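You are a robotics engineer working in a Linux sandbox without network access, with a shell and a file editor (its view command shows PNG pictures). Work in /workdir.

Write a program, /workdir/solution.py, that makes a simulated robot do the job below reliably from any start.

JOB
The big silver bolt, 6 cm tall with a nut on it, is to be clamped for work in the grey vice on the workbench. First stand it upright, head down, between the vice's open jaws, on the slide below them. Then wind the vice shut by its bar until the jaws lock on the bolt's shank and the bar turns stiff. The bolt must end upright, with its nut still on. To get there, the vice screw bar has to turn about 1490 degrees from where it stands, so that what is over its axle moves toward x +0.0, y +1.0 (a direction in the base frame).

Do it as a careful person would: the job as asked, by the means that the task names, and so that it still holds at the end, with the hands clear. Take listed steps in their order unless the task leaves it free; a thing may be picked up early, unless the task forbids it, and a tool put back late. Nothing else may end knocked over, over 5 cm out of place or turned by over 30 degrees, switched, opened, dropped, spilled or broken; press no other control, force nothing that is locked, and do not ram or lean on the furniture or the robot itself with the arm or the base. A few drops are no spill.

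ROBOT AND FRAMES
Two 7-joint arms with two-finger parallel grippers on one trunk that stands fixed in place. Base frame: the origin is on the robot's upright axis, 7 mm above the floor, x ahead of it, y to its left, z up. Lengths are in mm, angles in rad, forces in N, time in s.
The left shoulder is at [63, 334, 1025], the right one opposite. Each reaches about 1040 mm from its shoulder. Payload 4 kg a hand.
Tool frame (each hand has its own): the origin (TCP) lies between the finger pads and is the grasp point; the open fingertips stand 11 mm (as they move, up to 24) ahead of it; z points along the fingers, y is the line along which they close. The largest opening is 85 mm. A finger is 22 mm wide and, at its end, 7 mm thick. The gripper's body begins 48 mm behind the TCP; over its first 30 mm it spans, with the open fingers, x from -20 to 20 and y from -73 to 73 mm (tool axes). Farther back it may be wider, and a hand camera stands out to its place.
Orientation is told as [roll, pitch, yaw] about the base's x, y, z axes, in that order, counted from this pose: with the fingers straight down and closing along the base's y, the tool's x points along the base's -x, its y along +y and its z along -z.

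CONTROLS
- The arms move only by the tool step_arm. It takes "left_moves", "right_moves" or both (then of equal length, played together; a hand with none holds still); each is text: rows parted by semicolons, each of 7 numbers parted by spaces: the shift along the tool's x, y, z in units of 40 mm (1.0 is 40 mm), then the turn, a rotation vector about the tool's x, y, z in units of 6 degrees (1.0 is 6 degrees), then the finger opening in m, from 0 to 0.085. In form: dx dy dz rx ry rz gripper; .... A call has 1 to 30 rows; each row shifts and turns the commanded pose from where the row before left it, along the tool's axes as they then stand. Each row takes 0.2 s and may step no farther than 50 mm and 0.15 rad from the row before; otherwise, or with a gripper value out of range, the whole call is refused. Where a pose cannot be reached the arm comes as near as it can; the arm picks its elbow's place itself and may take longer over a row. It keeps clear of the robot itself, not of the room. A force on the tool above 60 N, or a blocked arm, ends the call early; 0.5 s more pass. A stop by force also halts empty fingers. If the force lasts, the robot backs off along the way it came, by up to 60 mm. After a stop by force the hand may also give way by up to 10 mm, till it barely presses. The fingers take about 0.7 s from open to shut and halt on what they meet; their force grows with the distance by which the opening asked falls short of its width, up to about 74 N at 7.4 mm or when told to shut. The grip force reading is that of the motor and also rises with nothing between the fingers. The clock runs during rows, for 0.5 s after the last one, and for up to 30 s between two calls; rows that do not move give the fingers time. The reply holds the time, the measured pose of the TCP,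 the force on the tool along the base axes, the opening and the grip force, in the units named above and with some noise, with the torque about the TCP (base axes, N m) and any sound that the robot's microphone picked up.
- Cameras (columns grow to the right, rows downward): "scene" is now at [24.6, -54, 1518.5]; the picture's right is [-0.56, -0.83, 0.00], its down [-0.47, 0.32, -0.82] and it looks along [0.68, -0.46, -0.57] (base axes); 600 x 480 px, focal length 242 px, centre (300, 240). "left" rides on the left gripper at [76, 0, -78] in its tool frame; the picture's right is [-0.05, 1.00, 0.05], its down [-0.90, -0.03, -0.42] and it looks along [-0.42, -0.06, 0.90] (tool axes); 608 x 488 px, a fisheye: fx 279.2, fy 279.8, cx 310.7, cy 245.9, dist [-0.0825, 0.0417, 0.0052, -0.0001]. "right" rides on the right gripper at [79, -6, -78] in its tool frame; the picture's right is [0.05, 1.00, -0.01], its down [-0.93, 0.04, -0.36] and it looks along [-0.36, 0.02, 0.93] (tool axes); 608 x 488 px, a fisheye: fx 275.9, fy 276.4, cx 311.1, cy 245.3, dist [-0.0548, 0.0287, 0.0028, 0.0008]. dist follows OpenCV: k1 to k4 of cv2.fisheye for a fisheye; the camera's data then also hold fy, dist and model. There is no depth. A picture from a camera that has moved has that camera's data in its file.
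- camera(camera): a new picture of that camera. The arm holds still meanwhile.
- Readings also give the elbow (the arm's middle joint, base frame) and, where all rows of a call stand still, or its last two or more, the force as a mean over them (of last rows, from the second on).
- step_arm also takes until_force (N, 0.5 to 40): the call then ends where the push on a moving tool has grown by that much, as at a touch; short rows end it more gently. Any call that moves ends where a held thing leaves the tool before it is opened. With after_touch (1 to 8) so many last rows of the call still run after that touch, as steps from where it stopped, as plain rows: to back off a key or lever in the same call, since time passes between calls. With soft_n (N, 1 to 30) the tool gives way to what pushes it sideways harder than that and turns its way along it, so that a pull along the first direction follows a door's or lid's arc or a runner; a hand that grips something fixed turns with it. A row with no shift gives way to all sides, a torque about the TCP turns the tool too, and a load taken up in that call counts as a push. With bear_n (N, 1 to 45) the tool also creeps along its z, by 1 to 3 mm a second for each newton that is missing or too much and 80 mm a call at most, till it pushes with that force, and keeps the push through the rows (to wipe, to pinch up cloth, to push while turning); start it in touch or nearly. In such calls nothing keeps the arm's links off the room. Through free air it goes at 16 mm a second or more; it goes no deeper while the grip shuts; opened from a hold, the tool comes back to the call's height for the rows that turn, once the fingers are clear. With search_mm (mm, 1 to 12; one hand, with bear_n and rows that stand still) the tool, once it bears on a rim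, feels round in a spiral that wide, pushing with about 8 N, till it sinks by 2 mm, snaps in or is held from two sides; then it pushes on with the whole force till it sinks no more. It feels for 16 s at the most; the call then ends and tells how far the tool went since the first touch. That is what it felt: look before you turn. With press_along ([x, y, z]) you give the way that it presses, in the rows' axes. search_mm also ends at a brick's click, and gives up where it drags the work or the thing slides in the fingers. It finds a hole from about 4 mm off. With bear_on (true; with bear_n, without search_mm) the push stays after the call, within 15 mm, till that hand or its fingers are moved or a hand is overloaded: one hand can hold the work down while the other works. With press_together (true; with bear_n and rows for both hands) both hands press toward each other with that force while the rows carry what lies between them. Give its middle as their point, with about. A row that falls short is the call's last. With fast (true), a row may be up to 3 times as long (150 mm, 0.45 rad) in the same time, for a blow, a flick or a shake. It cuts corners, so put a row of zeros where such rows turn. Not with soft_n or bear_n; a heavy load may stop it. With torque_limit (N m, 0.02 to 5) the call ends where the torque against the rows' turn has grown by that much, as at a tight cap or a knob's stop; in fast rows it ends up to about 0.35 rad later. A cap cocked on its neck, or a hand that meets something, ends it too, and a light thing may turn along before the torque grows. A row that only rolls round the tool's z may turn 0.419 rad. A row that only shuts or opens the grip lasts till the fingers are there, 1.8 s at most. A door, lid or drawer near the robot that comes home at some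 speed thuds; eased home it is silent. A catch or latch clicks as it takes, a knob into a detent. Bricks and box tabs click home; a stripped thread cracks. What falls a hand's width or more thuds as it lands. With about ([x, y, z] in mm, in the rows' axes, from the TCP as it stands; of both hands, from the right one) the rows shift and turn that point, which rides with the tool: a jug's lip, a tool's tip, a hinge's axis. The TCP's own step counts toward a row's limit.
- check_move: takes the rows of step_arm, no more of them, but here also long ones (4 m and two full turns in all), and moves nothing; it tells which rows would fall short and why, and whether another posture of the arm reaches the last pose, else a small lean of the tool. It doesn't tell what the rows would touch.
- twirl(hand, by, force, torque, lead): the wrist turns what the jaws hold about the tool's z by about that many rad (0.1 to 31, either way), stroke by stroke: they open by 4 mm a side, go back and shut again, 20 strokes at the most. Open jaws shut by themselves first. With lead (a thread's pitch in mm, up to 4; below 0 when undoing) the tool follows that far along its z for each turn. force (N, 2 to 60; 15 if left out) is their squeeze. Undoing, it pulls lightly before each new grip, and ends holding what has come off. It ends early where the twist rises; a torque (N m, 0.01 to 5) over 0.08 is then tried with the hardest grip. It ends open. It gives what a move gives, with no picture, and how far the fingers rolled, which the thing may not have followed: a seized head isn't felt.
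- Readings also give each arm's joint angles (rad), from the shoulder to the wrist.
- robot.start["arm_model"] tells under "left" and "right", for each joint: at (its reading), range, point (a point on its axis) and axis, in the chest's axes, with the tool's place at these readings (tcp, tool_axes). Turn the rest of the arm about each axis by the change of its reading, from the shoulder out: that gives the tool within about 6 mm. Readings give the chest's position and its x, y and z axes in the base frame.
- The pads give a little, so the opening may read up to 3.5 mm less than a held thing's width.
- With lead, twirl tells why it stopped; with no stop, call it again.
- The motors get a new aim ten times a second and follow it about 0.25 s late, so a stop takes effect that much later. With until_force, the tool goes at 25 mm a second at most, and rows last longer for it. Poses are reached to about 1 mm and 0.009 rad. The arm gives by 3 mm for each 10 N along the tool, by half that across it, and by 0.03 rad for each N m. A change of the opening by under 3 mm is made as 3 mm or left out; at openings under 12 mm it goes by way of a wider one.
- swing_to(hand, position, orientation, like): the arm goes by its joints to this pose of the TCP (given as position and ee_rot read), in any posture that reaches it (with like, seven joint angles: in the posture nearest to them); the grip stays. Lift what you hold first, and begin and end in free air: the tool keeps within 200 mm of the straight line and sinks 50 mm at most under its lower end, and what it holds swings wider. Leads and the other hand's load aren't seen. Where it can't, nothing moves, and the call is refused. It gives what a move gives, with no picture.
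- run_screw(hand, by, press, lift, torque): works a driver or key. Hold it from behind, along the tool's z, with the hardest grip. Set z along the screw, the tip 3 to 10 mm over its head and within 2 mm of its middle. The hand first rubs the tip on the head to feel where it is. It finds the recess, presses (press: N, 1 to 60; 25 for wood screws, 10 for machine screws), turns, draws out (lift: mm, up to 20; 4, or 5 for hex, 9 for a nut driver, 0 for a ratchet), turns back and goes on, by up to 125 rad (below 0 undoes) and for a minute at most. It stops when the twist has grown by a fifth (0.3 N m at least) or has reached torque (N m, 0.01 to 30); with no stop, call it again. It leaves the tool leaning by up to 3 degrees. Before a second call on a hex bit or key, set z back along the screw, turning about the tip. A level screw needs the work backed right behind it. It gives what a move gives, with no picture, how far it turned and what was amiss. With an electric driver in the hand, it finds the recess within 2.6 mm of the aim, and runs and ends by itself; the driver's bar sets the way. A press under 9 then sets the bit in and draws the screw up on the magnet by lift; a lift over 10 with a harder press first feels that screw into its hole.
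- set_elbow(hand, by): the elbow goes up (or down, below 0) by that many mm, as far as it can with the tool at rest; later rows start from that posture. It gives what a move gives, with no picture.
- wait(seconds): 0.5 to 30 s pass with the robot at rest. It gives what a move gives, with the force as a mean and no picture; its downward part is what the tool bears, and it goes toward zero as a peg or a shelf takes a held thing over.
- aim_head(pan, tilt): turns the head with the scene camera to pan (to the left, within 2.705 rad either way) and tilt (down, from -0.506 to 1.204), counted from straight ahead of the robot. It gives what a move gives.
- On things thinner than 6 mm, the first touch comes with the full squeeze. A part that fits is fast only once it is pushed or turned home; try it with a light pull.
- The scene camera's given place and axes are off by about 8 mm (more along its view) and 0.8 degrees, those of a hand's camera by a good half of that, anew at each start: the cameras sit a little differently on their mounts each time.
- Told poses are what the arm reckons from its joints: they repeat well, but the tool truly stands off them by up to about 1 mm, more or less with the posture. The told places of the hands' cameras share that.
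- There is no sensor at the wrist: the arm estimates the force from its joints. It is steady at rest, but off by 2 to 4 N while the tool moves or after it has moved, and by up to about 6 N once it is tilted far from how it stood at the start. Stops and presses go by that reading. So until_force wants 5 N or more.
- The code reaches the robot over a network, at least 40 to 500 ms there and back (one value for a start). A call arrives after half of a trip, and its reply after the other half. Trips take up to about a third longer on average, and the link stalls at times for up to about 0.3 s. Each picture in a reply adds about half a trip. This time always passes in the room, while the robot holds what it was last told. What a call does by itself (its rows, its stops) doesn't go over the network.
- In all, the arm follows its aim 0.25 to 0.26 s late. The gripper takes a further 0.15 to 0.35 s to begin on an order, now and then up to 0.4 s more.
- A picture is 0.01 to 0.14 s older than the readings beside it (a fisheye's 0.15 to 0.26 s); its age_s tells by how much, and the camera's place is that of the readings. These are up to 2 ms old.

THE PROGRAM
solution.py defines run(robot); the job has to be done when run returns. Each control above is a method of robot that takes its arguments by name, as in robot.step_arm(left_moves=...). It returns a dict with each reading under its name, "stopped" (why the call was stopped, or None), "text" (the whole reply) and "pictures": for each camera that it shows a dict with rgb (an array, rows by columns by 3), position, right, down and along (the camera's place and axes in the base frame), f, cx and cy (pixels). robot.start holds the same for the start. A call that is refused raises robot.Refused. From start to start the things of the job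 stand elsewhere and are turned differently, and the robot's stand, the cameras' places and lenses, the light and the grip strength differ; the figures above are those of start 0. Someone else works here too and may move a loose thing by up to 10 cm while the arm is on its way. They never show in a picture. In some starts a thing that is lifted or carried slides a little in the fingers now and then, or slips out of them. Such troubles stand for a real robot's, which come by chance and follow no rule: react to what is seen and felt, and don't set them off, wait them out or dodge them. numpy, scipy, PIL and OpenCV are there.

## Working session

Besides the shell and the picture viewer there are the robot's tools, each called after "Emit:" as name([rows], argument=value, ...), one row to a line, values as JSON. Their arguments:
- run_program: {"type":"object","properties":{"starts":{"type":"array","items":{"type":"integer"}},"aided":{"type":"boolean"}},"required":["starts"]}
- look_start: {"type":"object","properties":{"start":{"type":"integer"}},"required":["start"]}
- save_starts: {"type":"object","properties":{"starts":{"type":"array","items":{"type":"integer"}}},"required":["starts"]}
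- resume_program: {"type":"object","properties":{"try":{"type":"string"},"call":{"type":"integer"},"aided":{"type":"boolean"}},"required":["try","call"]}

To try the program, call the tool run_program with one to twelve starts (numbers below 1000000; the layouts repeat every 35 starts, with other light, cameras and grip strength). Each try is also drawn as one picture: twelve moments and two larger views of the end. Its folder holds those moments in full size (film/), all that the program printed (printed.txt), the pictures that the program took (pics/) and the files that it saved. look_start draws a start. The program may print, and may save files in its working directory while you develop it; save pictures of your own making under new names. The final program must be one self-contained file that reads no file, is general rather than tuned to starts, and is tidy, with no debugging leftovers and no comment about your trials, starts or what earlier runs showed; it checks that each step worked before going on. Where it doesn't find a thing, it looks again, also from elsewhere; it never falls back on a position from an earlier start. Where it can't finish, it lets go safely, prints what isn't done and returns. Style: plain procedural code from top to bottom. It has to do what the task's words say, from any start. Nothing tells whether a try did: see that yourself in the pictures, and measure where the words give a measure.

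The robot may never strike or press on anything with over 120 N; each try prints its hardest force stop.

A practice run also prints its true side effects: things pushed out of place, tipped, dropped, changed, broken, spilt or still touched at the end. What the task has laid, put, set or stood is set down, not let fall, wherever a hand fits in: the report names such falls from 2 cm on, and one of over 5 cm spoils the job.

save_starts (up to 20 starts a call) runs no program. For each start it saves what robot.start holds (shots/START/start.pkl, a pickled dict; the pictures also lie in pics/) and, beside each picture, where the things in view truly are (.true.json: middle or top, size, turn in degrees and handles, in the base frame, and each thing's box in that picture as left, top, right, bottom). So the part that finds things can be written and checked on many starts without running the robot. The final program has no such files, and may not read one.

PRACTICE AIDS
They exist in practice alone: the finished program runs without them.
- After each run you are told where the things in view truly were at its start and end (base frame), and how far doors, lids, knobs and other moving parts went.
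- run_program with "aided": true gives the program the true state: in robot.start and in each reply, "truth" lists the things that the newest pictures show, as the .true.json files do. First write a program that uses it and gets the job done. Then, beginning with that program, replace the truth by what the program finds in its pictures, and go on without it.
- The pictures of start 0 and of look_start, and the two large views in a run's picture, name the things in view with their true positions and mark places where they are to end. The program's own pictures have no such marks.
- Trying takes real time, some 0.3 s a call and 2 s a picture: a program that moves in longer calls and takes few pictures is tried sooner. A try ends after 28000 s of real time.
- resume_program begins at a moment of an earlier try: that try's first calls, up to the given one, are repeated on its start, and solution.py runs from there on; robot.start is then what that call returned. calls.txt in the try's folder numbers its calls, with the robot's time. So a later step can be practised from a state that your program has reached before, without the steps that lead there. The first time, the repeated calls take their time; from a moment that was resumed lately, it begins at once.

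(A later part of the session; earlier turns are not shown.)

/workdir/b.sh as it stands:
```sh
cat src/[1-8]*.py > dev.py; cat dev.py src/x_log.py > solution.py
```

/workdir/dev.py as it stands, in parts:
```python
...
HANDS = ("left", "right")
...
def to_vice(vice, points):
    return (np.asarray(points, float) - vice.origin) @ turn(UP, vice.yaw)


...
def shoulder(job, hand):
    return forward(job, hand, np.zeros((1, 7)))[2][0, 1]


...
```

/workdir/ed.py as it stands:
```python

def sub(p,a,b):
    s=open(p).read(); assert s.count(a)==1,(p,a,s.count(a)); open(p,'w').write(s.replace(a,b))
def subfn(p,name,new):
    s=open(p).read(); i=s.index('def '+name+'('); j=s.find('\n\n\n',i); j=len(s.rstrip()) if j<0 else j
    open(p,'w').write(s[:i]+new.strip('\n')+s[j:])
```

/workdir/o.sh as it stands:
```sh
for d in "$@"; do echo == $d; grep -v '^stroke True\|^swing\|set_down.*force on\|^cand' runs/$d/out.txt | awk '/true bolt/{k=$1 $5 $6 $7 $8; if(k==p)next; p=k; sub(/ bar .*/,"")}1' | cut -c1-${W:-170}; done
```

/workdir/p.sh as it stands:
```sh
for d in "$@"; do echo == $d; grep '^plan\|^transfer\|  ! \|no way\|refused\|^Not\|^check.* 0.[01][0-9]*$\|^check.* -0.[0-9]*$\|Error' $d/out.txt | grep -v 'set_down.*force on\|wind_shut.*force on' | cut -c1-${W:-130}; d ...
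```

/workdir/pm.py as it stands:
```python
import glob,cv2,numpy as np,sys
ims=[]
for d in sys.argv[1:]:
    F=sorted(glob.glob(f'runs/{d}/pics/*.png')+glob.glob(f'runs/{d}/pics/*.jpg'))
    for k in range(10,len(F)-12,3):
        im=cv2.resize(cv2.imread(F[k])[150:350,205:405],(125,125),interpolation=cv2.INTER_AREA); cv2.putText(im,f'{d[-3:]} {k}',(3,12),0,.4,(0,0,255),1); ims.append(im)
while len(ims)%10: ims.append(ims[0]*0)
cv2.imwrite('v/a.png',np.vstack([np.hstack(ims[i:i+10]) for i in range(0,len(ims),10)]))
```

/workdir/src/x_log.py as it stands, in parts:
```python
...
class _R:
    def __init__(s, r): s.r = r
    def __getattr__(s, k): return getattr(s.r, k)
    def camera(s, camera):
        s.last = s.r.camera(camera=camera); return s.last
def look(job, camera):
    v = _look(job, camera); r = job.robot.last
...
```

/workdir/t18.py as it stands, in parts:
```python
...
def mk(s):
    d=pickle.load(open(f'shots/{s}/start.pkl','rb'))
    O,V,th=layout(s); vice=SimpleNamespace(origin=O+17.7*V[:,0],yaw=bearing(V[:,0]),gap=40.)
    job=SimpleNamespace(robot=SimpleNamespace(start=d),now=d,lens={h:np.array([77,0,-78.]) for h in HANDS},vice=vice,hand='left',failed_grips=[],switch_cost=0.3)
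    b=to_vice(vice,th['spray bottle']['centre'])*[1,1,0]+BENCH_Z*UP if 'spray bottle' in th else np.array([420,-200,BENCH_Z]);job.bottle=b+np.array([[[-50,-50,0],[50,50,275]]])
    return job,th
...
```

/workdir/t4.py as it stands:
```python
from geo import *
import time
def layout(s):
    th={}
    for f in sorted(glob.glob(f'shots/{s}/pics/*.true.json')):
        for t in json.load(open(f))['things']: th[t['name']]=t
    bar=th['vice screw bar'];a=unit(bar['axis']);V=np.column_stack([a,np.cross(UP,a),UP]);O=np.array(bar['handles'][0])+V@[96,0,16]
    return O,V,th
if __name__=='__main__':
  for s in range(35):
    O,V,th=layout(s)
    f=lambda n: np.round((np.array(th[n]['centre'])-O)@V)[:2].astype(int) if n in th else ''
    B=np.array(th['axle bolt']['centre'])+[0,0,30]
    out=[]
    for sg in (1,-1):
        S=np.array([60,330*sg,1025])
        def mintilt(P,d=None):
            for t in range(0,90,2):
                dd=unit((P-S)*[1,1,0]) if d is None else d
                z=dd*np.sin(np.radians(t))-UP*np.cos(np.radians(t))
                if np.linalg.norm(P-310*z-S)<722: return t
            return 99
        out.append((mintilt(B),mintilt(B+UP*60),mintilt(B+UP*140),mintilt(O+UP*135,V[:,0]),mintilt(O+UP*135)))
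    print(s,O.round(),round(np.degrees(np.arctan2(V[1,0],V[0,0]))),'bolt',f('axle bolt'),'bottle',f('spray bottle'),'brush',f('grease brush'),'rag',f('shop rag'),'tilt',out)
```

```bash
cd /workdir; sh o.sh 023_start849 023_start1073 | head -90; python pm.py 022_start849; cat src/40_bolt*
```

```text
== 023_start849
fit 0.44 0.39 [ 5.18  1.16 -9.88 -0.03]
    find_bolt 77.2 true bolt [215.5 -91.  -30. ] 0
bolt [212.1875 -91.5   ] 4 [([215.7, -91.6, -20.5, 0.0, 0.0], 0.46), ([307.2, 56.4, -54.8, 5.8, 1.5], 0.17), ([127.2, -10.6, -20.5, 0.0, 0.0], 0.13), ([124.0, 39.5, -20.5
plan left [15. 48.] 1.11
fit 0.47 0.54 [-0.5  -1.79  2.88  0.01]
    find_bolt 156.6 true bolt [213.3 -92.2 -32.9] 0
bolt [215.6875 -91.5625] 4 [([214.3, -93.1, -20.5, 0.0, 0.0], 0.5), ([205.7, -79.6, -20.5, 0.0, 0.0], 0.14), ([428.6, -120.7, -20.5, 0.0, 0.0], 0.12), ([428.6, -120.7, -2
plan left [15. 48.] 0.82
    still_there 184.8 true bolt [213.3 -92.2 -32.9] 0
check [-1.5 -0.6  0.   0.   0. ] 0.54
check [-1.3 -0.9  0.   0.   0. ] 0.66
seated [0.1 0.5 1.6]
transfer True [-31.   0. 127.]
    bolt_between_jaws 218.7 true bolt [-21.    0.8  29.1] 0
tip [-20.625   0.     61.   ] 0.7
    wind_shut 254.7 true bolt [-18.8   0.3  29.1] 0
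    wind_shut 274.0 true bolt [-16.    0.6  29.1] 0
    wind_shut 293.9 true bolt [-12.4   0.3  29.1] 0
    wind_shut 313.1 true bolt [-9.6  0.5 29.1] 0
    wind_shut 332.3 true bolt [-8.2  0.7 29.1] 0
   ! sweep 404.5 row 24 (left hand): force on [ 2.8  4.4 20.8] [-101.   59.   -6.] [-0.9, 0.6, 1.8] 0.0 
   ! sweep 406.0 row 2 (left hand): force on [ 2.6  3.3 21.2] [-100.   58.   -5.] [-1.7, 1.6, 1.1] 0.0 
stroke False True [58. -5.] 14.5 0.59 [0.264, 0.782, 0.045, 0.782, -0.253, 1.316, 0.681]
    bolt_between_jaws 414.9 true bolt [-8.2  0.7 29.1] 0
tip [-7.    -0.125 58.25 ] 0.7
Done: the bolt stands clamped in the vice.
== 023_start1073
fit 0.54 0.47 [-1.61 -5.45 -6.    0.  ]
    find_bolt 90.3 true bolt [  45.3 -119.3  -32.1] 0
bolt [  45.5   -120.375] 4 [([45.4, -120.2, -20.5, 0.0, 0.0], 0.55), ([-2.0, 99.7, -20.5, 0.0, 0.0], 0.2), ([-21.9, -258.6, -20.5, 0.0, 0.0], 0.13), ([199.6, -158.7, -52.
plan right [-45.   8.] 0.09
    still_there 121.2 true bolt [  45.3 -119.3  -32.1] 0
check [0.  0.2 0.  0.  0. ] 0.59
check [-0.9  0.6  0.   0.   0. ] 0.51
seated [ 0.  -0.2 -0.2]
transfer True [-21.  -0. 127.]
    bolt_between_jaws 154.9 true bolt [-20.1  -0.3  29.9] 0
tip [-19.125  -0.5    61.25 ] 0.68
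    wind_shut 194.9 true bolt [-17.1  -0.4  29.9] 0
    wind_shut 215.1 true bolt [-14.1  -0.5  29.9] 0
    wind_shut 236.0 true bolt [-11.1  -0.6  29.9] 0
    wind_shut 255.3 true bolt [-8.1 -0.7 29.9] 0
   ! sweep 348.1 row 23 (right hand): force on [ 2.7  4.1 22.4] [-94.  58.  -4.] [-1.6, -0.3, 1.3] 0.0 
   ! sweep 349.4 row 2 (right hand): force on [ 2.7  3.6 21.6] [-94.  58.  -4.] [-0.7, -0.9, 3.2] 0.0 
stroke False True [58. -4.] 14.5 0.56 [0.098, -0.066, 0.227, 1.991, -0.031, 0.958, 0.175]
    bolt_between_jaws 364.7 true bolt [-8.1 -0.7 29.9] 0
tip [-7.125 -0.625 59.5  ] 0.6
Done: the bolt stands clamped in the vice.
# ---------------------------------------------------------------- finding the bolt

# A bolt's pose is (x, y, z, heading, tilt) in the vice's frame: the middle of its bare shank,
# and the way from head to tip.
SHANK_MIDDLE = (NUT_TOP + BOLT_HEIGHT) / 2
RIM = np.radians(range(15, 360, 30))
# The parts of its outline, as rows of: height, radius, angle from the side that faces the camera,
# whether the outline runs round the bolt there, weight.
OUTLINE_PARTS = [grid(range(28, 58, 7), [SHANK / 2 - 0.5], [-math.pi / 2], [0], [7]),
                 grid(range(28, 58, 7), [SHANK / 2 - 0.5], [math.pi / 2], [0], [7]),
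                 grid([4, 11, 19], [NUT_RADIUS], [-math.pi / 2, math.pi / 2], [0], [4]),
                 grid([BOLT_HEIGHT], [TIP_RADIUS], RIM, [1], [4]),
                 np.vstack([grid([NUT_TOP], [NUT_RADIUS - 0.5], RIM, [1], [2]),
                            grid([0], [NUT_RADIUS], RIM[np.cos(RIM) > 0], [1], [3])])]
OUTLINE = np.vstack(OUTLINE_PARTS)


def bolt_axes(poses):
    return level(poses[..., 3]) * np.sin(poses[..., 4:]) + UP * np.cos(poses[..., 4:])


def sees(view, vice, places):
    """Whether the view shows these points of the vice's frame."""
    return in_sight(view, from_vice(vice, places)) & ~hidden(to_vice(vice, view.place), places, vice_blocks(vice.gap))


def bolt_support(views, vice, poses, field, outline=OUTLINE):
    """How well the views that can see each pose show a bolt's outline there, with no strong colour inside it."""
    middles, axes = from_vice(vice, poses[:, None, :3]), bolt_axes(poses[:, None]) @ turn(UP, vice.yaw).T
    height, radius, angle, on_rim, weight = outline.T[..., None]
    total, count = 0, 0
    for view in views:
        toward = unit(view.place - middles)
        side = unit(np.cross(axes, toward))
        outward = np.cos(angle) * np.cross(side, axes) + np.sin(angle) * side
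        directions = np.where(on_rim, np.cross(axes, outward), axes)
        points = middles + (height - SHANK_MIDDLE) * axes + radius * outward
        shares = weight[:, 0] * np.sqrt(1.001 - (directions * toward).sum(2) ** 2)
        support = (shares * edge_support(view, points, directions, field)).sum(1) / shares.sum(1)
        colour = sample(view.colour, project(view, middles + axes * grid([-36, -24, -8, 10])))
        seen = sees(view, vice, poses[:, :3])
        total += seen * (support - 1.5 * np.maximum(colour - 0.09, 0).mean(1))
        count += seen
    return total / (0.7 * count + 0.3 * len(views))


def shank_contrast(views, vice, places):
    """How much the shank's width round each place is darker than its surroundings, and free of colour."""
    middles, total = from_vice(vice, places[:, None]), 0
    for view in views:
        ring = level(RIM[::2]) @ view.axes.T
        inner, outer = project(view, middles + 5 * ring), project(view, middles + 20 * ring)
        darker = np.sort(sample(view.brightness, outer))[:, 2] - np.sort(sample(view.brightness, inner))[:, 1]
        total += np.clip(darker, -0.1, 0.4) - np.maximum(sample(view.colour, inner).mean(1) - 0.15, 0)
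    return total


def fit_bolt(views, vice, pose):
    """The best pose near this one and its likeness to the bolt, in which the weakest part of the outline counts."""
    lying = pose[4] > 0
    height_is_free = lying and len(views) > 1
    pose, support = climb(lambda rows: bolt_support(views, vice, rows, "sharp"), pose,
                          [1.5, 1.5, 1.5 * height_is_free, 0.1 * lying, 0.1 * height_is_free], 3)
    if lying and (pose[2] < BENCH_Z + 4 or abs(math.cos(pose[4])) > 0.55):
        return pose, 0.0
    weakest = min(bolt_support(views, vice, pose[None], "sharp", part)[0] for part in OUTLINE_PARTS)
    return pose, support + 0.5 * weakest - 0.1 * lying


def bolt_candidates(views, vice, centre, reach):
    """Poses, with their likeness, of what may be the bolt standing or lying on the bench, the likeliest first."""
    spots = np.asarray(centre)[:2] + grid(*[np.arange(-reach, reach + 1, 3)] * 2)
    spots = np.column_stack([spots, np.full(len(spots), BENCH_Z)])
    spots = spots[(spots[:, 0] > BENCH_EDGE - 20) & (clearance(spots[:, None], vice_blocks(vice.gap)) > 3)]
    found = []
    for height, ways in ((SHANK_MIDDLE, [(0, 0)]), (LYING_HEIGHT, np.radians(grid(range(0, 360, 15), [90])))):
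        places = spots + height * UP
        contrast = in_parts(lambda rows: shank_contrast(views, vice, rows), places)
        darkest = places[np.argsort(-contrast)[:16000 // len(ways)]]
        poses = np.array([[*place, *way] for place in darkest for way in ways])
        scores = in_parts(lambda rows: bolt_support(views, vice, rows, "blurred"), poses)
        found += [fit_bolt(views, vice, poses[index])
                  for index in peaks(np.hstack([poses[:, :3], 12 * bolt_axes(poses)]), scores, 15, 5)]
    return sorted(found, key=lambda fit: -fit[1])


def find_tip(views, vice):
    """The pose of a bolt that stands upright on the slide, found by its round tip between the jaws, or None."""
    def roundness(rows):
        points, directions = from_vice(vice, rows[:, None] + TIP_RADIUS * level(RIM)), level(RIM + vice.yaw)
        support = np.mean([edge_support(view, points, np.cross(UP, directions), "sharp") for view in views], 0)
        return support.mean(1) - 0.5 * support.std(1)

    tips = grid(np.arange(-vice.gap + 2, -1), range(-24, 25), BOLT_HEIGHT + np.array([-3, 0, 3]))
    tip, support = climb(roundness, tips[roundness(tips).argmax()], [0.5, 0.5, 1], 2)
    print('tip', tip, round(support, 2))  #DBG
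    return np.array([*tip[:2], SHANK_MIDDLE, 0, 0]) if support > 0.28 and abs(tip[2] - BOLT_HEIGHT) < 10 else None


# ---------------------------------------------------------------- the rest of the bench

def bottle_blocks(views, vice):
    """A box round the spray bottle, the tall thing near the vice, known by its green collar over a white neck."""
    spots = grid(range(0, 650, 6), range(-500, 500, 6), [BENCH_Z])
    neck, collar = grid([0], [0], [140, 160, 180]), 10 * level(RIM[::2]) + 218 * UP
    points = from_vice(vice, spots[:, None] + np.vstack([neck, collar]))
    green = sum(np.clip(sample(view.tint[..., 1] - view.tint[..., ::2].max(2), project(view, points)) / 0.2, 0, 1)
                for view in views)
    likeness = green[:, len(neck):].mean(1) - green[:, :len(neck)].mean(1)
    if likeness.max() < 1.5:
        return np.empty((0, 2, 3))
    return spots[likeness.argmax()] + [[[-50, -50, 0], [50, 50, 275]]]


def bare_spots(views, vice, bolt):
    """Spots of the bench with nothing round them but the bolt, if that."""
    spots = grid(range(50, 400, 20), range(-500, 300, 20), [BENCH_Z])
    places = spots[:, None] + np.vstack([radius * level(RIM) for radius in (8, 22, 36)])
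    white, count = 0, 0
    for view in views:
        seen = sees(view, vice, places)
        white += seen * sample(view.white, project(view, from_vice(vice, places)))
        count += seen
    under_bolt = np.linalg.norm(places[..., None, :] - bolt[:3] - bolt_axes(bolt) * grid([-32, -12, 8]), axis=-1)
    return spots[((white > 0.45 * count) | (under_bolt.min(2) < 22)).all(1)]
```

View /workdir/v/a.png

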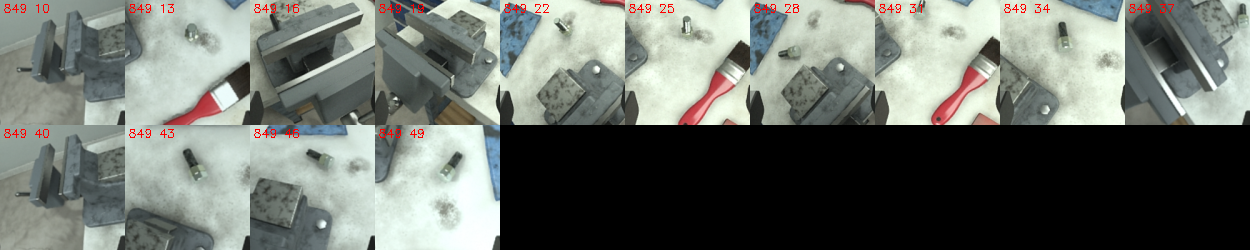

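```bash
cd /workdir; ls runs/022_start849/pics | grep -v json | tr '\n' ' '; python - <<'E'
import glob,cv2,numpy as np
F=sorted(glob.glob('runs/022_start849/pics/*.png')+glob.glob('runs/022_start849/pics/*.jpg'))
ims=[]
for k in range(22,len(F)):
    im=cv2.resize(cv2.imread(F[k])[130:370,185:425],(160,160),interpolation=cv2.INTER_AREA); cv2.putText(im,F[k].split('/')[-1][:-4],(3,12),0,.4,(0,0,255),1); ims.append(im)
while len(ims)%8: ims.append(ims[0]*0)
cv2.imwrite('v/a.png',np.vstack([np.hstack(ims[i:i+8]) for i in range(0,len(ims),8)]))
E
awk '{printf "%s:%s:%s ", $1,$2,substr($4,1,2)}' runs/022_start849/calls.txt | cut -c1000-; cat src/30_pic* | head -60
```

```text
000_left.png 000_right.png 000_scene.png 008_scene.png 010_left.png 012_right.png 020_right.png 024_right.png 028_right.png 031_right.png 035_right.png 039_right.png 043_right.png 047_right.png 050_right.png 054_right.png 068_left.png 071_left.png 075_left.png 079_left.png 085_left.png 088_left.png 095_left.png 098_left.png 102_left.png 105_left.png 110_left.png 114_left.png 125_left.png 129_left.png 132_left.png 135_left.png 141_left.png 145_left.png 148_left.png 153_left.png 165_right.png 169_right.png 172_right.png 175_right.png 178_right.png 182_right.png 186_right.png 190_right.png 193_right.png 196_right.png 209_right.png 212_right.png 215_right.png 218_right.png 233_right.png 236_right.png 239_right.png 242_right.png 255_right.png 259_right.png 262_right.png 265_right.png 268_right.png 272_right.png 275_right.png 278_right.png  89:191.2:st 90:192.3:wa 91:192.3:ca 92:194.7:st 93:196.9:st 94:199.1:st 95:200.5:st 96:202.4:st 97:204.2:st 98:210.4:sw 99:211.2:st 100:212.2:wa 101:212.3:ca 102:215.8:st 103:216.9:wa 104:217.0:ca 105:220.3:st 106:221.4:wa 107:221.4:ca 108:224.8:st 109:225.8:wa 110:225.9:ca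 111:231.1:st 112:239.1:sw 113:240.0:st 114:241.1:wa 115:241.2:ca 116:244.5:st 117:245.6:wa 118:245.6:ca 119:249.0:st 120:250.0:wa 121:250.1:ca 122:251.0:st 123:255.1:sw 124:255.9:st 125:257.0:wa 126:257.1:ca 127:270.6:st 128:277.4:sw 129:278.2:st 130:280.6:st 131:283.7:st 132:284.9:st 133:294.1:sw 134:294.9:st 135:296.0:wa 136:296.0:ca 137:299.4:st 138:300.4:wa 139:300.5:ca 140:304.0:st 141:305.1:wa 142:305.1:ca 143:309.7:st 144:310.7:wa 145:310.8:ca 146:314.1:st 147:315.2:wa 148:315.3:ca 149:318.8:st 150:319.8:wa 151:319.9:ca 152:328.5:st 153:330.3:st 154:331.4:wa 155:331.5:ca 156:335.5:st 157:336.6:wa 158:336.7:ca 159:340.0:st 160:341.1:wa 161:341.1:ca 162:344.5:st 163:345.5:wa 164:345.6:ca 165:361.1:st 166:367.2:st 167:369.8:st 168:371.8:st 169:374.1:st 170:376.1:st 171:377.7:st 172:378.7:st 173:384.7:st 174:385.8:wa 175:385.9:ca 176:389.2:st 177:390.2:wa 178:390.3:ca 179:393.6:st 180:394.7:wa 181:394.8:ca 182:398.1:st 183:399.2:wa 184:399.3:ca 185:416.5:st 186:423.3:st 187:425.9:st 188:427.9:st 189:429.5:st 190:431.5:st 191:433.6:st 192:435.8:st 193:437.9:st 194:443.8:sw 195:444.5:st 196:445.6:wa 197:445.7:ca 198:449.0:st 199:450.1:wa 200:450.2:ca 201:453.5:st 202:454.6:wa 203:454.6:ca 204:458.0:st 205:459.0:wa 206:459.1:ca 207:475.6:st 208:481.7:st 209:484.3:st 210:486.7:st 211:489.0:st 212:490.6:st 213:492.8:st 214:494.1:st 215:495.5:st 216:499.5:st 217:500.6:wa 218:500.7:ca 219:504.0:st 220:505.1:wa 221:505.1:ca 222:508.5:st 223:509.5:wa 224:509.6:ca 225:512.9:st 226:514.0:wa 227:514.1:ca 228:523.6:st 229:524.7:wa 230:524.7:ca 231:528.0:st 232:529.1:wa 233:529.2:ca 234:532.5:st 235:533.6:wa 236:533.6:ca 237:537.1:st 238:538.2:wa 239:538.3:ca 240:553.1:st 241:557.1:sw 242:557.8:st 243:561.0:st 
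# ---------------------------------------------------------------- pictures

def fisheye_radius(picture, angles):
    return angles * np.polyval([*picture["dist"][::-1], 1], angles * angles)


def project(view, points):
    picture, seen = view.picture, (points - view.place) @ view.axes
    if "dist" in picture:
        off_axis = np.hypot(seen[..., 0], seen[..., 1]) + 1e-9
        scale = fisheye_radius(picture, np.minimum(np.arctan2(off_axis, seen[..., 2]), 1.6)) / off_axis
    else:
        scale = 1 / np.maximum(seen[..., 2], 1)
    focal = [picture["f"], picture.get("fy", picture["f"])]
    return seen[..., :2] * scale[..., None] * focal + [picture["cx"], picture["cy"]]


def sight_lines(picture, pixels):
    """Unit rays of a fisheye's pixels, in the camera's axes."""
    flat = (pixels - [picture["cx"], picture["cy"]]) / [picture["f"], picture["fy"]]
    table = np.linspace(0, 1.6, 1000)
    angles = np.interp(np.linalg.norm(flat, axis=1), fisheye_radius(picture, table), table)
    return np.column_stack([unit(flat) * np.sin(angles)[:, None], np.cos(angles)])


def sample(image, pixels):
    return ndimage.map_coordinates(image, [pixels[..., 1], pixels[..., 0]], order=1)


def make_view(camera, picture, pose=None, opening=None):
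    """A picture with its log brightness, its tints free of colour cast, and fields of doubled edge angles."""
    rgb = np.asarray(picture["rgb"], np.float32)
    brightness = np.log(rgb.mean(2) + 20)
    tint = cv2.GaussianBlur(np.log(rgb + 20) - brightness[..., None], (0, 0), 1.2)
    tint -= np.median(tint[(rgb.min(2) > 50) & (rgb.max(2) < 245)], axis=0)
    colour = np.ptp(tint, axis=2)
    white = 1.25 + (brightness - np.percentile(brightness, 95)) / 0.55 - 3 * np.maximum(colour - 0.1, 0)
    slope = ndimage.gaussian_filter(brightness, 0.9, (0, 1)) + 1j * ndimage.gaussian_filter(brightness, 0.9, (1, 0))
    edges = slope ** 2 / (np.abs(slope) + 0.005) / (np.abs(slope) + 0.04)
    told = np.array(picture["position"], float), np.column_stack([picture[k] for k in ("right", "down", "along")])
    return SimpleNamespace(camera=camera, picture=picture, told=told, place=told[0], axes=told[1], pose=pose,
                           opening=opening, rgb=rgb, brightness=ndimage.gaussian_filter(brightness, 1.2),
                           tint=tint, colour=colour, white=np.clip(white, 0, 1),
                           edges={"sharp": edges, "blurred": ndimage.gaussian_filter(edges, 2.0)})


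def mounted(view, mount):
    """The camera's place and axes, given its shift and turn on its bracket."""
    place, axes = view.told
    return place + axes @ mount[:3], axes @ Rotation.from_rotvec(mount[3:]).as_matrix()


def look(job, camera):
    job.now = job.robot.wait(seconds=0.5)
    picture = job.robot.camera(camera=camera)["pictures"][camera]
    if camera not in HANDS:
        return make_view(camera, picture)
    view = make_view(camera, picture, measured_pose(job, camera), job.now[camera + "_opening"])
    view.place, view.axes = mounted(view, job.mount.get(camera, np.zeros(6)))
    return view
```

View /workdir/v/a.png

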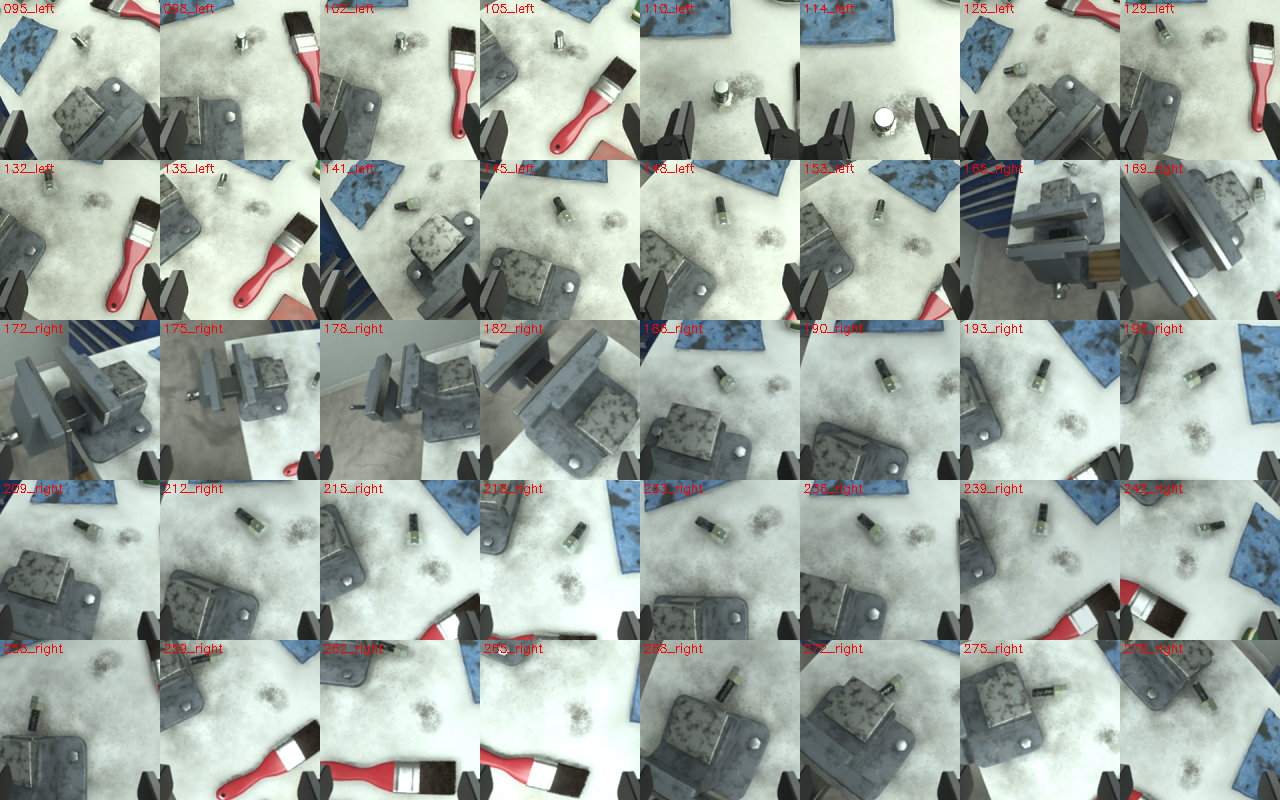

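Emit:
resume_program(try="022_start849", call=164, aided=true)

```text
start 849: the program crashed; ended at 346 s after 0 calls; force stops 0; side effects: axle bolt tipped; picture: runs/024_start849/film.png
truly, at the start (base frame, mm): axle bolt middle [842.0, -202.0, 892.0], turned 156.0 degrees; vice screw bar middle [707.0, 110.0, 908.0], turned to 2280.0 degrees (shut 0.0, open 200.0); scouring pad middle [570.0, -291.0, 867.0]
truly, at the end (base frame, mm): axle bolt middle [908.0, -159.0, 873.0], turned -101.0 degrees; vice screw bar middle [707.0, 110.0, 908.0], turned to 2280.0 degrees (shut 0.0, open 200.0); grease brush middle [721.0, -260.0, 870.0], turned -45.0 degrees; axle nut middle [895.0, -157.0, 875.0], turned -101.0 degrees; spray bottle middle [921.0, -433.0, 997.0], turned -117.0 degrees; grease tin middle [711.0, -465.0, 882.0], turned -119.0 degrees; shop rag middle [1047.0, -265.0, 864.0], its own corners [[1039.0, -125.0, 863.0], [912.0, -277.0, 865.0], [1058.0, -403.0, 864.0], [1186.0, -259.0, 863.0]], 100% lying open; scouring pad middle [570.0, -291.0, 867.0]; cleaner power switch middle [780.0, -539.0, 922.0], turned to -9.0 degrees (shut -9.0, open 9.0); vice jaw middle [769.0, 34.0, 925.0], slid to 38.0 (shut 0.0, open 80.0); ultrasonic cleaner plug middle [1022.0, -512.0, 936.0], turned -141.0 degrees; cleaner start button middle [742.0, -572.0, 920.0], slid to -0.0 (shut 0.0, open 2.0); ultrasonic cleaner cord middle [957.0, -548.0, 872.0]; cleaner timer dial middle [684.0, -605.0, 925.0], turned to 0.0 degrees (shut 0.0, open 180.0); cleaner lid middle [788.0, -653.0, 1037.0], turned to -0.0 degrees (shut 0.0, open 105.0); ultrasonic cleaner middle [789.0, -653.0, 947.0], turned -141.0 degrees
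truly, parts that move: vice screw bar turns from 0 (shut) to 200 (open) degrees: 2280 at the start, 2280 to 2280 on the way, 2280 at the end; vice jaw slides from 0 (shut) to 80 (open) mm: 38 at the start, 38 to 38 on the way, 38 at the end; cleaner power switch turns from -9 (shut) to 9 (open) degrees: -9 at the start, -9 to -9 on the way, -9 at the end; cleaner start button slides from 0 (shut) to 2 (open) mm: -0 at the start, -0 to -0 on the way, -0 at the end; cleaner timer dial turns from 0 (shut) to 180 (open) degrees: 0 at the start, 0 to 0 on the way, 0 at the end; cleaner lid turns from 0 (shut) to 105 (open) degrees: -0 at the start, -0 to -0 on the way, -0 at the end
KeyError: 'left'
Traceback (most recent call last):
  File "solution.py", line 1214, in run
    try: _run(_R(robot))
         ~~~~^^^^^^^^^^^
  File "solution.py", line 1179, in run
    job.lens[hand] = (robot.start["pictures"][hand]["position"] - place) @ axes
                      ~~~~~~~~~~~~~~~~~~~~~~~^^^^^^
KeyError: 'left'
```

```bash
cd /workdir; python - <<'E'
from ed import *
sub('src/x_log.py',"    def __init__(s, r): s.r = r\n","""    def __init__(s, r):
        s.r = r
        if len(r.start.get('pictures', {})) < 3 or r.start['clock'] > 1:
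            s.start = {**r.start, **r.wait(seconds=0.5), 'pictures': {h: r.camera(camera=h)['pictures'][h] for h in HANDS}}
""")
E
sh b.sh
```

```text
(no output)
```

Emit:
resume_program(try="022_start849", call=164, aided=true)

```text
start 849: the program ran to its end; ended at 1476 s after 479 calls; force stops 0; side effects: none; picture: runs/025_start849/film.png
truly, at the start (base frame, mm): axle bolt middle [842.0, -202.0, 892.0], turned 156.0 degrees; vice screw bar middle [707.0, 110.0, 908.0], turned to 2280.0 degrees (shut 0.0, open 200.0); scouring pad middle [570.0, -291.0, 867.0]
truly, at the end (base frame, mm): axle bolt middle [774.0, 28.0, 954.0], turned 54.0 degrees; vice jaws top [767.0, 37.0, 924.0], turned -141.0 degrees; vice screw bar middle [724.0, 89.0, 908.0], turned to 703.1 degrees (shut 0.0, open 200.0)
truly, parts that move: vice screw bar turns from 0 (shut) to 200 (open) degrees: 2280 at the start, 703.1 to 2280 on the way, 703.1 at the end; spray bottle trigger turns from 0 (shut) to 20 (open) degrees: -0 at the start, -0 to -0 on the way, -0 at the end; cleaner power switch turns from -9 (shut) to 9 (open) degrees: -9 at the start, -9 to -9 on the way, -9 at the end; vice jaw slides from 0 (shut) to 80 (open) mm: 38 at the start, 11.7 to 38 on the way, 11.7 at the end; cleaner start button slides from 0 (shut) to 2 (open) mm: -0 at the start, -0 to -0 on the way, -0 at the end; cleaner timer dial turns from 0 (shut) to 180 (open) degrees: 0 at the start, 0 to 0 on the way, 0 at the end; cleaner lid turns from 0 (shut) to 105 (open) degrees: -0 at the start, -0 to -0 on the way, -0 at the end
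Done: the bolt stands clamped in the vice.
```

```bash
cd /workdir; sh o.sh 025_start849 | head -70
```

```text
== 025_start849
fit 0.44 0.4 [  7.44   3.25 -10.38  -0.02]
    find_bolt 421.0 true bolt [223.2 -12.9 -49.1] 97
bolt [227.375   -6.1875] 4 [([233.3, -1.6, -52.1, 0.7, 1.5], 0.32), ([234.2, -1.2, -48.6, 3.9, 1.8], 0.24), ([230.3, -10.6, -20.5, 0.0, 0.0], 0.21), ([215.5, -18.2, -39.6
The bolt lies on its side and has to be stood up first.
plan right (35.995574287564274, 0.81, 45, array([ 170. , -140. ,  -46. ,    6. ,    1.6]), array([30., 30.])) 4.36
   ! transfer 466.0 row 10 (right hand): the held thing left the tool [28.4  1.9  1.1] [ 157. -114.   16.] [2.2, -1.1, -0.7] 0.0 
The bolt slipped out of the fingers.
transfer False [ 157. -114.  127.]
    find_bolt 475.8 true bolt [ 202.7 -132.4  -48.1] 91
bolt [ 156.97731728 -114.24450565] 4 [([208.3, -122.9, -51.6, 1.0, 1.3], 0.33), ([208.9, -121.2, -49.1, 4.1, 1.6], 0.29), ([-19.1, -208.8, -20.5, 0.0, 0.0], 0.14), ([-13.
The bolt lies on its side and has to be stood up first.
plan right (16.0, 1.46, 45, array([ 170. , -140. ,  -46. ,    5.5,    1.6]), array([23., 23.])) 3.81
seated [-0.4  0.7 -6. ]
   ! let_go 539.0  [-1.5 -0.4 -6. ] [ 158. -140.  121.] [0.7, -1.3, 0.7] 32.4 [0.363, 1.121, 0.599, 0.04, -0.213, 1.812, -1.936]
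transfer True [ 158. -140.  121.]
    find_bolt 545.3 true bolt [ 160.8 -133.4  -48.1] 90
bolt [ 158.04763908 -140.01686315] 4 [([168.5, -140.6, -50.4, 5.5, 1.5], 0.46), ([167.5, -140.6, -48.0, 2.4, 1.5], 0.36), ([-17.9, -319.5, -20.5, 0.0, 0.0], 0.21), ([136.
The bolt lies on its side and has to be stood up first.
plan right (16.0, 0.0, 45, array([ 190. , -140. ,  -20.5,    0.3,    0. ]), array([45., 45.])) 1.17
seated [ 0.1  0.4 -0.4]
transfer True [ 175. -144.  127.]
    find_bolt 607.5 true bolt [ 187.2 -140.5  -30.1] 0
bolt [ 174.933856   -143.60234476] 4 [([187.1, -139.4, -20.5, 0.0, 0.0], 0.5), ([308.4, 57.1, -57.4, 5.8, 1.4], 0.17), ([-18.4, -257.7, -20.5, 0.0, 0.0], 0.14), ([-19.8, 
plan left [ 0. 44.] 0.93
fit 0.47 0.53 [-0.35 -1.98  2.25  0.01]
    find_bolt 683.4 true bolt [ 183.9 -141.5  -32.4] 0
bolt [ 187.058856   -139.35234476] 4 [([184.9, -142.0, -20.5, 0.0, 0.0], 0.54), ([172.6, -136.8, -20.5, 0.0, 0.0], 0.18), ([-19.8, -97.2, -20.5, 0.0, 0.0], 0.13), ([-19.4
plan left [ 0. 44.] 0.63
    still_there 710.9 true bolt [ 183.9 -141.5  -32.4] 0
check [-0.9 -0.8  0.   0.   0. ] 0.51
check [-0.8 -0.6  0.   0.   0. ] 0.38
   ! transfer 721.6 row 18 (left hand): the held thing left the tool [  1.1   0.4 -58.3] [ 176. -141.   94.] [-2.9, -0.7, 1.5] 0.0 
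The bolt slipped out of the fingers.
transfer False [ 176. -141.  127.]
    find_bolt 730.9 true bolt [ 267.8 -126.6  -50.4] 92
bolt [ 175.71479234 -140.95540849] 4 [([277.5, -130.9, -49.9, 5.9, 1.6], 0.47), ([276.0, -130.0, -48.9, 2.8, 1.3], 0.25), ([3.7, -285.4, -20.5, 0.0, 0.0], 0.12), ([338.6,
bolt [ 277.46479234 -130.89290849] 4 [([281.3, -131.3, -53.6, 5.8, 1.5], 0.43), ([278.7, -134.0, -45.6, 2.6, 1.7], 0.27), ([130.4, 3.7, -20.5, 0.0, 0.0], 0.19), ([478.2, 
The bolt lies on its side and has to be stood up first.
plan right (60.0, 0.8, 45, array([ 170. , -140. ,  -46. ,    5. ,    1.6]), array([30., 30.])) 3.57
fit 0.45 0.4 [ 1.    3.   -1.5  -0.01]
    find_bolt 838.5 true bolt [ 271.3 -125.2  -48.9] 92
bolt [ 281.33979234 -131.33040849] 4 [([281.5, -128.6, -47.4, 5.9, 1.5], 0.52), ([281.1, -129.5, -43.9, 2.7, 1.6], 0.39), ([215.7, -205.5, -20.5, 0.0, 0.0], 0.22), ([308.
The bolt lies on its side and has to be stood up first.
plan right (60.0, 0.8, 45, array([ 170. , -140. ,  -46. ,    5. ,    1.6]), array([30., 30.])) 3.07
seated [-0.1 -0.1 -2.4]
transfer True [ 166. -129.  127.]
    find_bolt 893.9 true bolt [ 167.2 -128.7  -48.9] 92
bolt [ 166.08362006 -129.26849923] 4 [([169.4, -138.0, -53.2, 5.0, 1.7], 0.57), ([169.2, -137.8, -52.7, 1.8, 1.5], 0.42), ([-17.5, -316.1, -20.5, 0.0, 0.0], 0.16), ([121.
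The bolt lies on its side and has to be stood up first.
plan right (16.0, 0.0, 45, array([ 170. , -140. ,  -20.5,    0.3,    0. ]), array([35., 55.])) 1.11
   ! transfer 935.9 row 8 (right hand): the held thing left the tool [ 0.3  0.3 -9.3] [ 171. -145.    2.] [2.5, -2.8, -1.3] 0.0 
The bolt slipped out of the fingers.
transfer False [ 171. -145.  127.]
    find_bolt 947.2 true bolt [ 170.6 -134.   -49.9] 97
bolt [ 171.4542696  -145.25618585] 4 [([173.8, -143.6, -51.0, 5.1, 1.7], 0.51), ([174.4, -143.8, -50.4, 2.0, 1.5], 0.41), ([166.0, -124.9, -41.1, 1.9, 1.3], 0.18), ([-18.
The bolt lies on its side and has to be stood up first.
plan right (16.0, 0.0, 45, array([ 170. , -140. ,  -20.5,    0.3,    0. ]), array([35., 55.])) 1.1
   ! transfer 989.9 row 8 (right hand): the held thing left the tool [ 0.4 -0.4 -5.9] [ 178. -151.    5.] [0.4, -1.1, -1.6] 0.0 
The bolt slipped out of the fingers.
transfer False [ 178. -151.  127.]
    find_bolt 1000.7 true bolt [ 188.4 -140.6  -48.9] 90
bolt [ 177.54899058 -150.92225823] 4 [([190.8, -149.3, -49.7, 5.1, 1.6], 0.48), ([191.7, -148.9, -52.1, 1.9, 1.5], 0.35), ([308.0, 56.2, -57.2, 5.8, 1.4], 0.16), ([183.7,
The bolt lies on its side and has to be stood up first.
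plan right (16.0, 0.0, 45, array([ 170. , -140. ,  -20.5,    0.3,    0. ]), array([35., 55.])) 1.1
   ! transfer 1043.6 row 9 (right hand): the held thing left the tool [-0.2 -0.7  0.3] [ 194. -156.   11.] [0.7, -0.5, -1.7] 0.0 
The bolt slipped out of the fingers.
transfer False [ 194. -156.  127.]
    find_bolt 1053.8 true bolt [ 213.8 -139.3  -48.9] 91
bolt [ 193.79540323 -156.40624183] 4 [([215.9, -148.2, -48.6, 5.0, 1.6], 0.51), ([215.5, -149.2, -45.8, 1.9, 1.5], 0.31), ([-18.9, -271.6, -20.5, 0.0, 0.0], 0.2), ([307.0
```

```bash
cd /workdir; sh p.sh runs/025_start849 | tail -12; cat > t28.py <<'E'
from t18 import *
for s in range(35):
    job,th=mk(s);b=to_vice(job.vice,th['axle bolt']['centre'])
    br=to_vice(job.vice,th['grease brush']['centre']).round() if 'grease brush' in th else None
    print(s,b[:2].round(),'brush',br,'L',to_vice(job.vice,shoulder(job,'left'))[:2].round(),'R',to_vice(job.vice,shoulder(job,'right'))[:2].round())
print(th['grease brush'])
E
python t28.py
```

```text
   ! transfer 989.9 row 8 (right hand): the held thing left the tool [ 0.4 -0.4 -5.9] [ 178. -151.    5.] [0.4, -1.1, -1.6] 0.0 
transfer False [ 178. -151.  127.]
plan right (16.0, 0.0, 45, array([ 170. , -140. ,  -20.5,    0.3,    0. ]), array([35., 55.])) 1.1
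   ! transfer 1043.6 row 9 (right hand): the held thing left the tool [-0.2 -0.7  0.3] [ 194. -156.   11.] [0.7, -0.5, -1.7] 0.0 
transfer False [ 194. -156.  127.]
plan right (16.0, 0.0, 45, array([ 170. , -140. ,  -20.5,    0.3,    0. ]), array([35., 55.])) 1.11
transfer True [ 156. -144.  127.]
plan left [15. 40.] 0.87
plan left [15. 40.] 0.57
transfer True [-29.   0. 127.]
   ! sweep 1445.9 row 24 (left hand): force on [ 2.2  4.1 20.4] [-100.   58.   -6.] [-1.4, 1.9, 1.5] 0.0 
   ! sweep 1447.3 row 2 (left hand): force on [ 2.9  2.5 20.4] [-99.  58.  -6.] [-1.6, 3.3, 2.1] 0.0 
0 [169. -99.] brush None L [-493.  738.] R [-479.   67.]
1 [198. -16.] brush [ 189. -237.  -54.] L [ 15. 549.] R [-488.  106.]
2 [232. -71.] brush None L [-100.  589.] R [-560.  101.]
3 [ 275. -122.] brush [ 189. -184.  -54.] L [ 32. 447.] R [-432.  -37.]
4 [  36. -197.] brush None L [-463.  242.] R [-436. -429.]
5 [ 190. -115.] brush None L [-682. -286.] R [-232. -783.]
6 [  46. -172.] brush None L [-682. -162.] R [-261. -684.]
7 [ 212. -130.] brush None L [-220.  686.] R [-656.  176.]
8 [198. -32.] brush None L [-511.  316.] R [-504. -354.]
9 [215. -93.] brush None L [-696. -358.] R [-177. -783.]
10 [ 279. -140.] brush None L [-474.  731.] R [-514.   62.]
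11 [195. -56.] brush None L [-432.  790.] R [-513.  124.]
12 [  91. -128.] brush None L [-652. -241.] R [-178. -715.]
13 [ 189. -121.] brush [  93. -230.  -54.] L [-592. -124.] R [-101. -581.]
14 [217. -70.] brush None L [-126.  352.] R [-794.  292.]
15 [ 264. -155.] brush None L [-505.  251.] R [-579. -416.]
16 [  88. -120.] brush [ 269. -233.  -54.] L [-593.  -99.] R [-102. -556.]
17 [  41. -147.] brush None L [-676.  177.] R [-663. -493.]
18 [183. -81.] brush [ 217. -234.  -53.] L [-26. 473.] R [-548.   52.]
19 [191. -72.] brush [ 197. -214.  -54.] L [-66. 472.] R [-547.    4.]
20 [138. -45.] brush [  69. -209.  -54.] L [-543.   67.] R [-100. -437.]
21 [  80. -134.] brush None L [-410.  788.] R [-456.  119.]
22 [ 165. -131.] brush None L [-443.  769.] R [-423.   98.]
23 [  48. -119.] brush [ 110. -196.  -54.] L [-426.  706.] R [-439.   35.]
24 [217. -90.] brush None L [-614.  221.] R [-540. -446.]
25 [209. -21.] brush [  87. -144.  -53.] L [-189.  331.] R [-857.  391.]
26 [191. -57.] brush [ 140. -182.  -53.] L [-101.  596.] R [-551.   99.]
27 [ 215. -101.] brush [  98. -190.  -54.] L [-48. 566.] R [-546.  116.]
28 [189. -96.] brush None L [-84. 567.] R [-534.   70.]
29 [142. -91.] brush None L [-663. -174.] R [-220. -678.]
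30 [137. -93.] brush [ 166. -168.  -54.] L [-539.  -42.] R [-117. -564.]
31 [190. -54.] brush None L [-638.  289.] R [-557. -376.]
32 [225. -17.] brush [ 161. -188.  -54.] L [-532.  -41.] R [ -88. -545.]
33 [  77. -130.] brush [ 182. -228.  -53.] L [-65. 426.] R [-493.  -89.]
34 [ 114. -124.] brush [ 195. -233.  -53.] L [-514.  -21.] R [ -89. -540.]
{'name': 'grease brush', 'centre': [474.0, -278.0, 864.0], 'size': [220.0, 51.0, 17.0], 'yaw': -31.0, 'tilt': 0, 'foot_top_z': [855.0, 872.0], 'handles': [[419.0, -245.0, 863.0]], 'box': [378, 212, 416, 275]}
```

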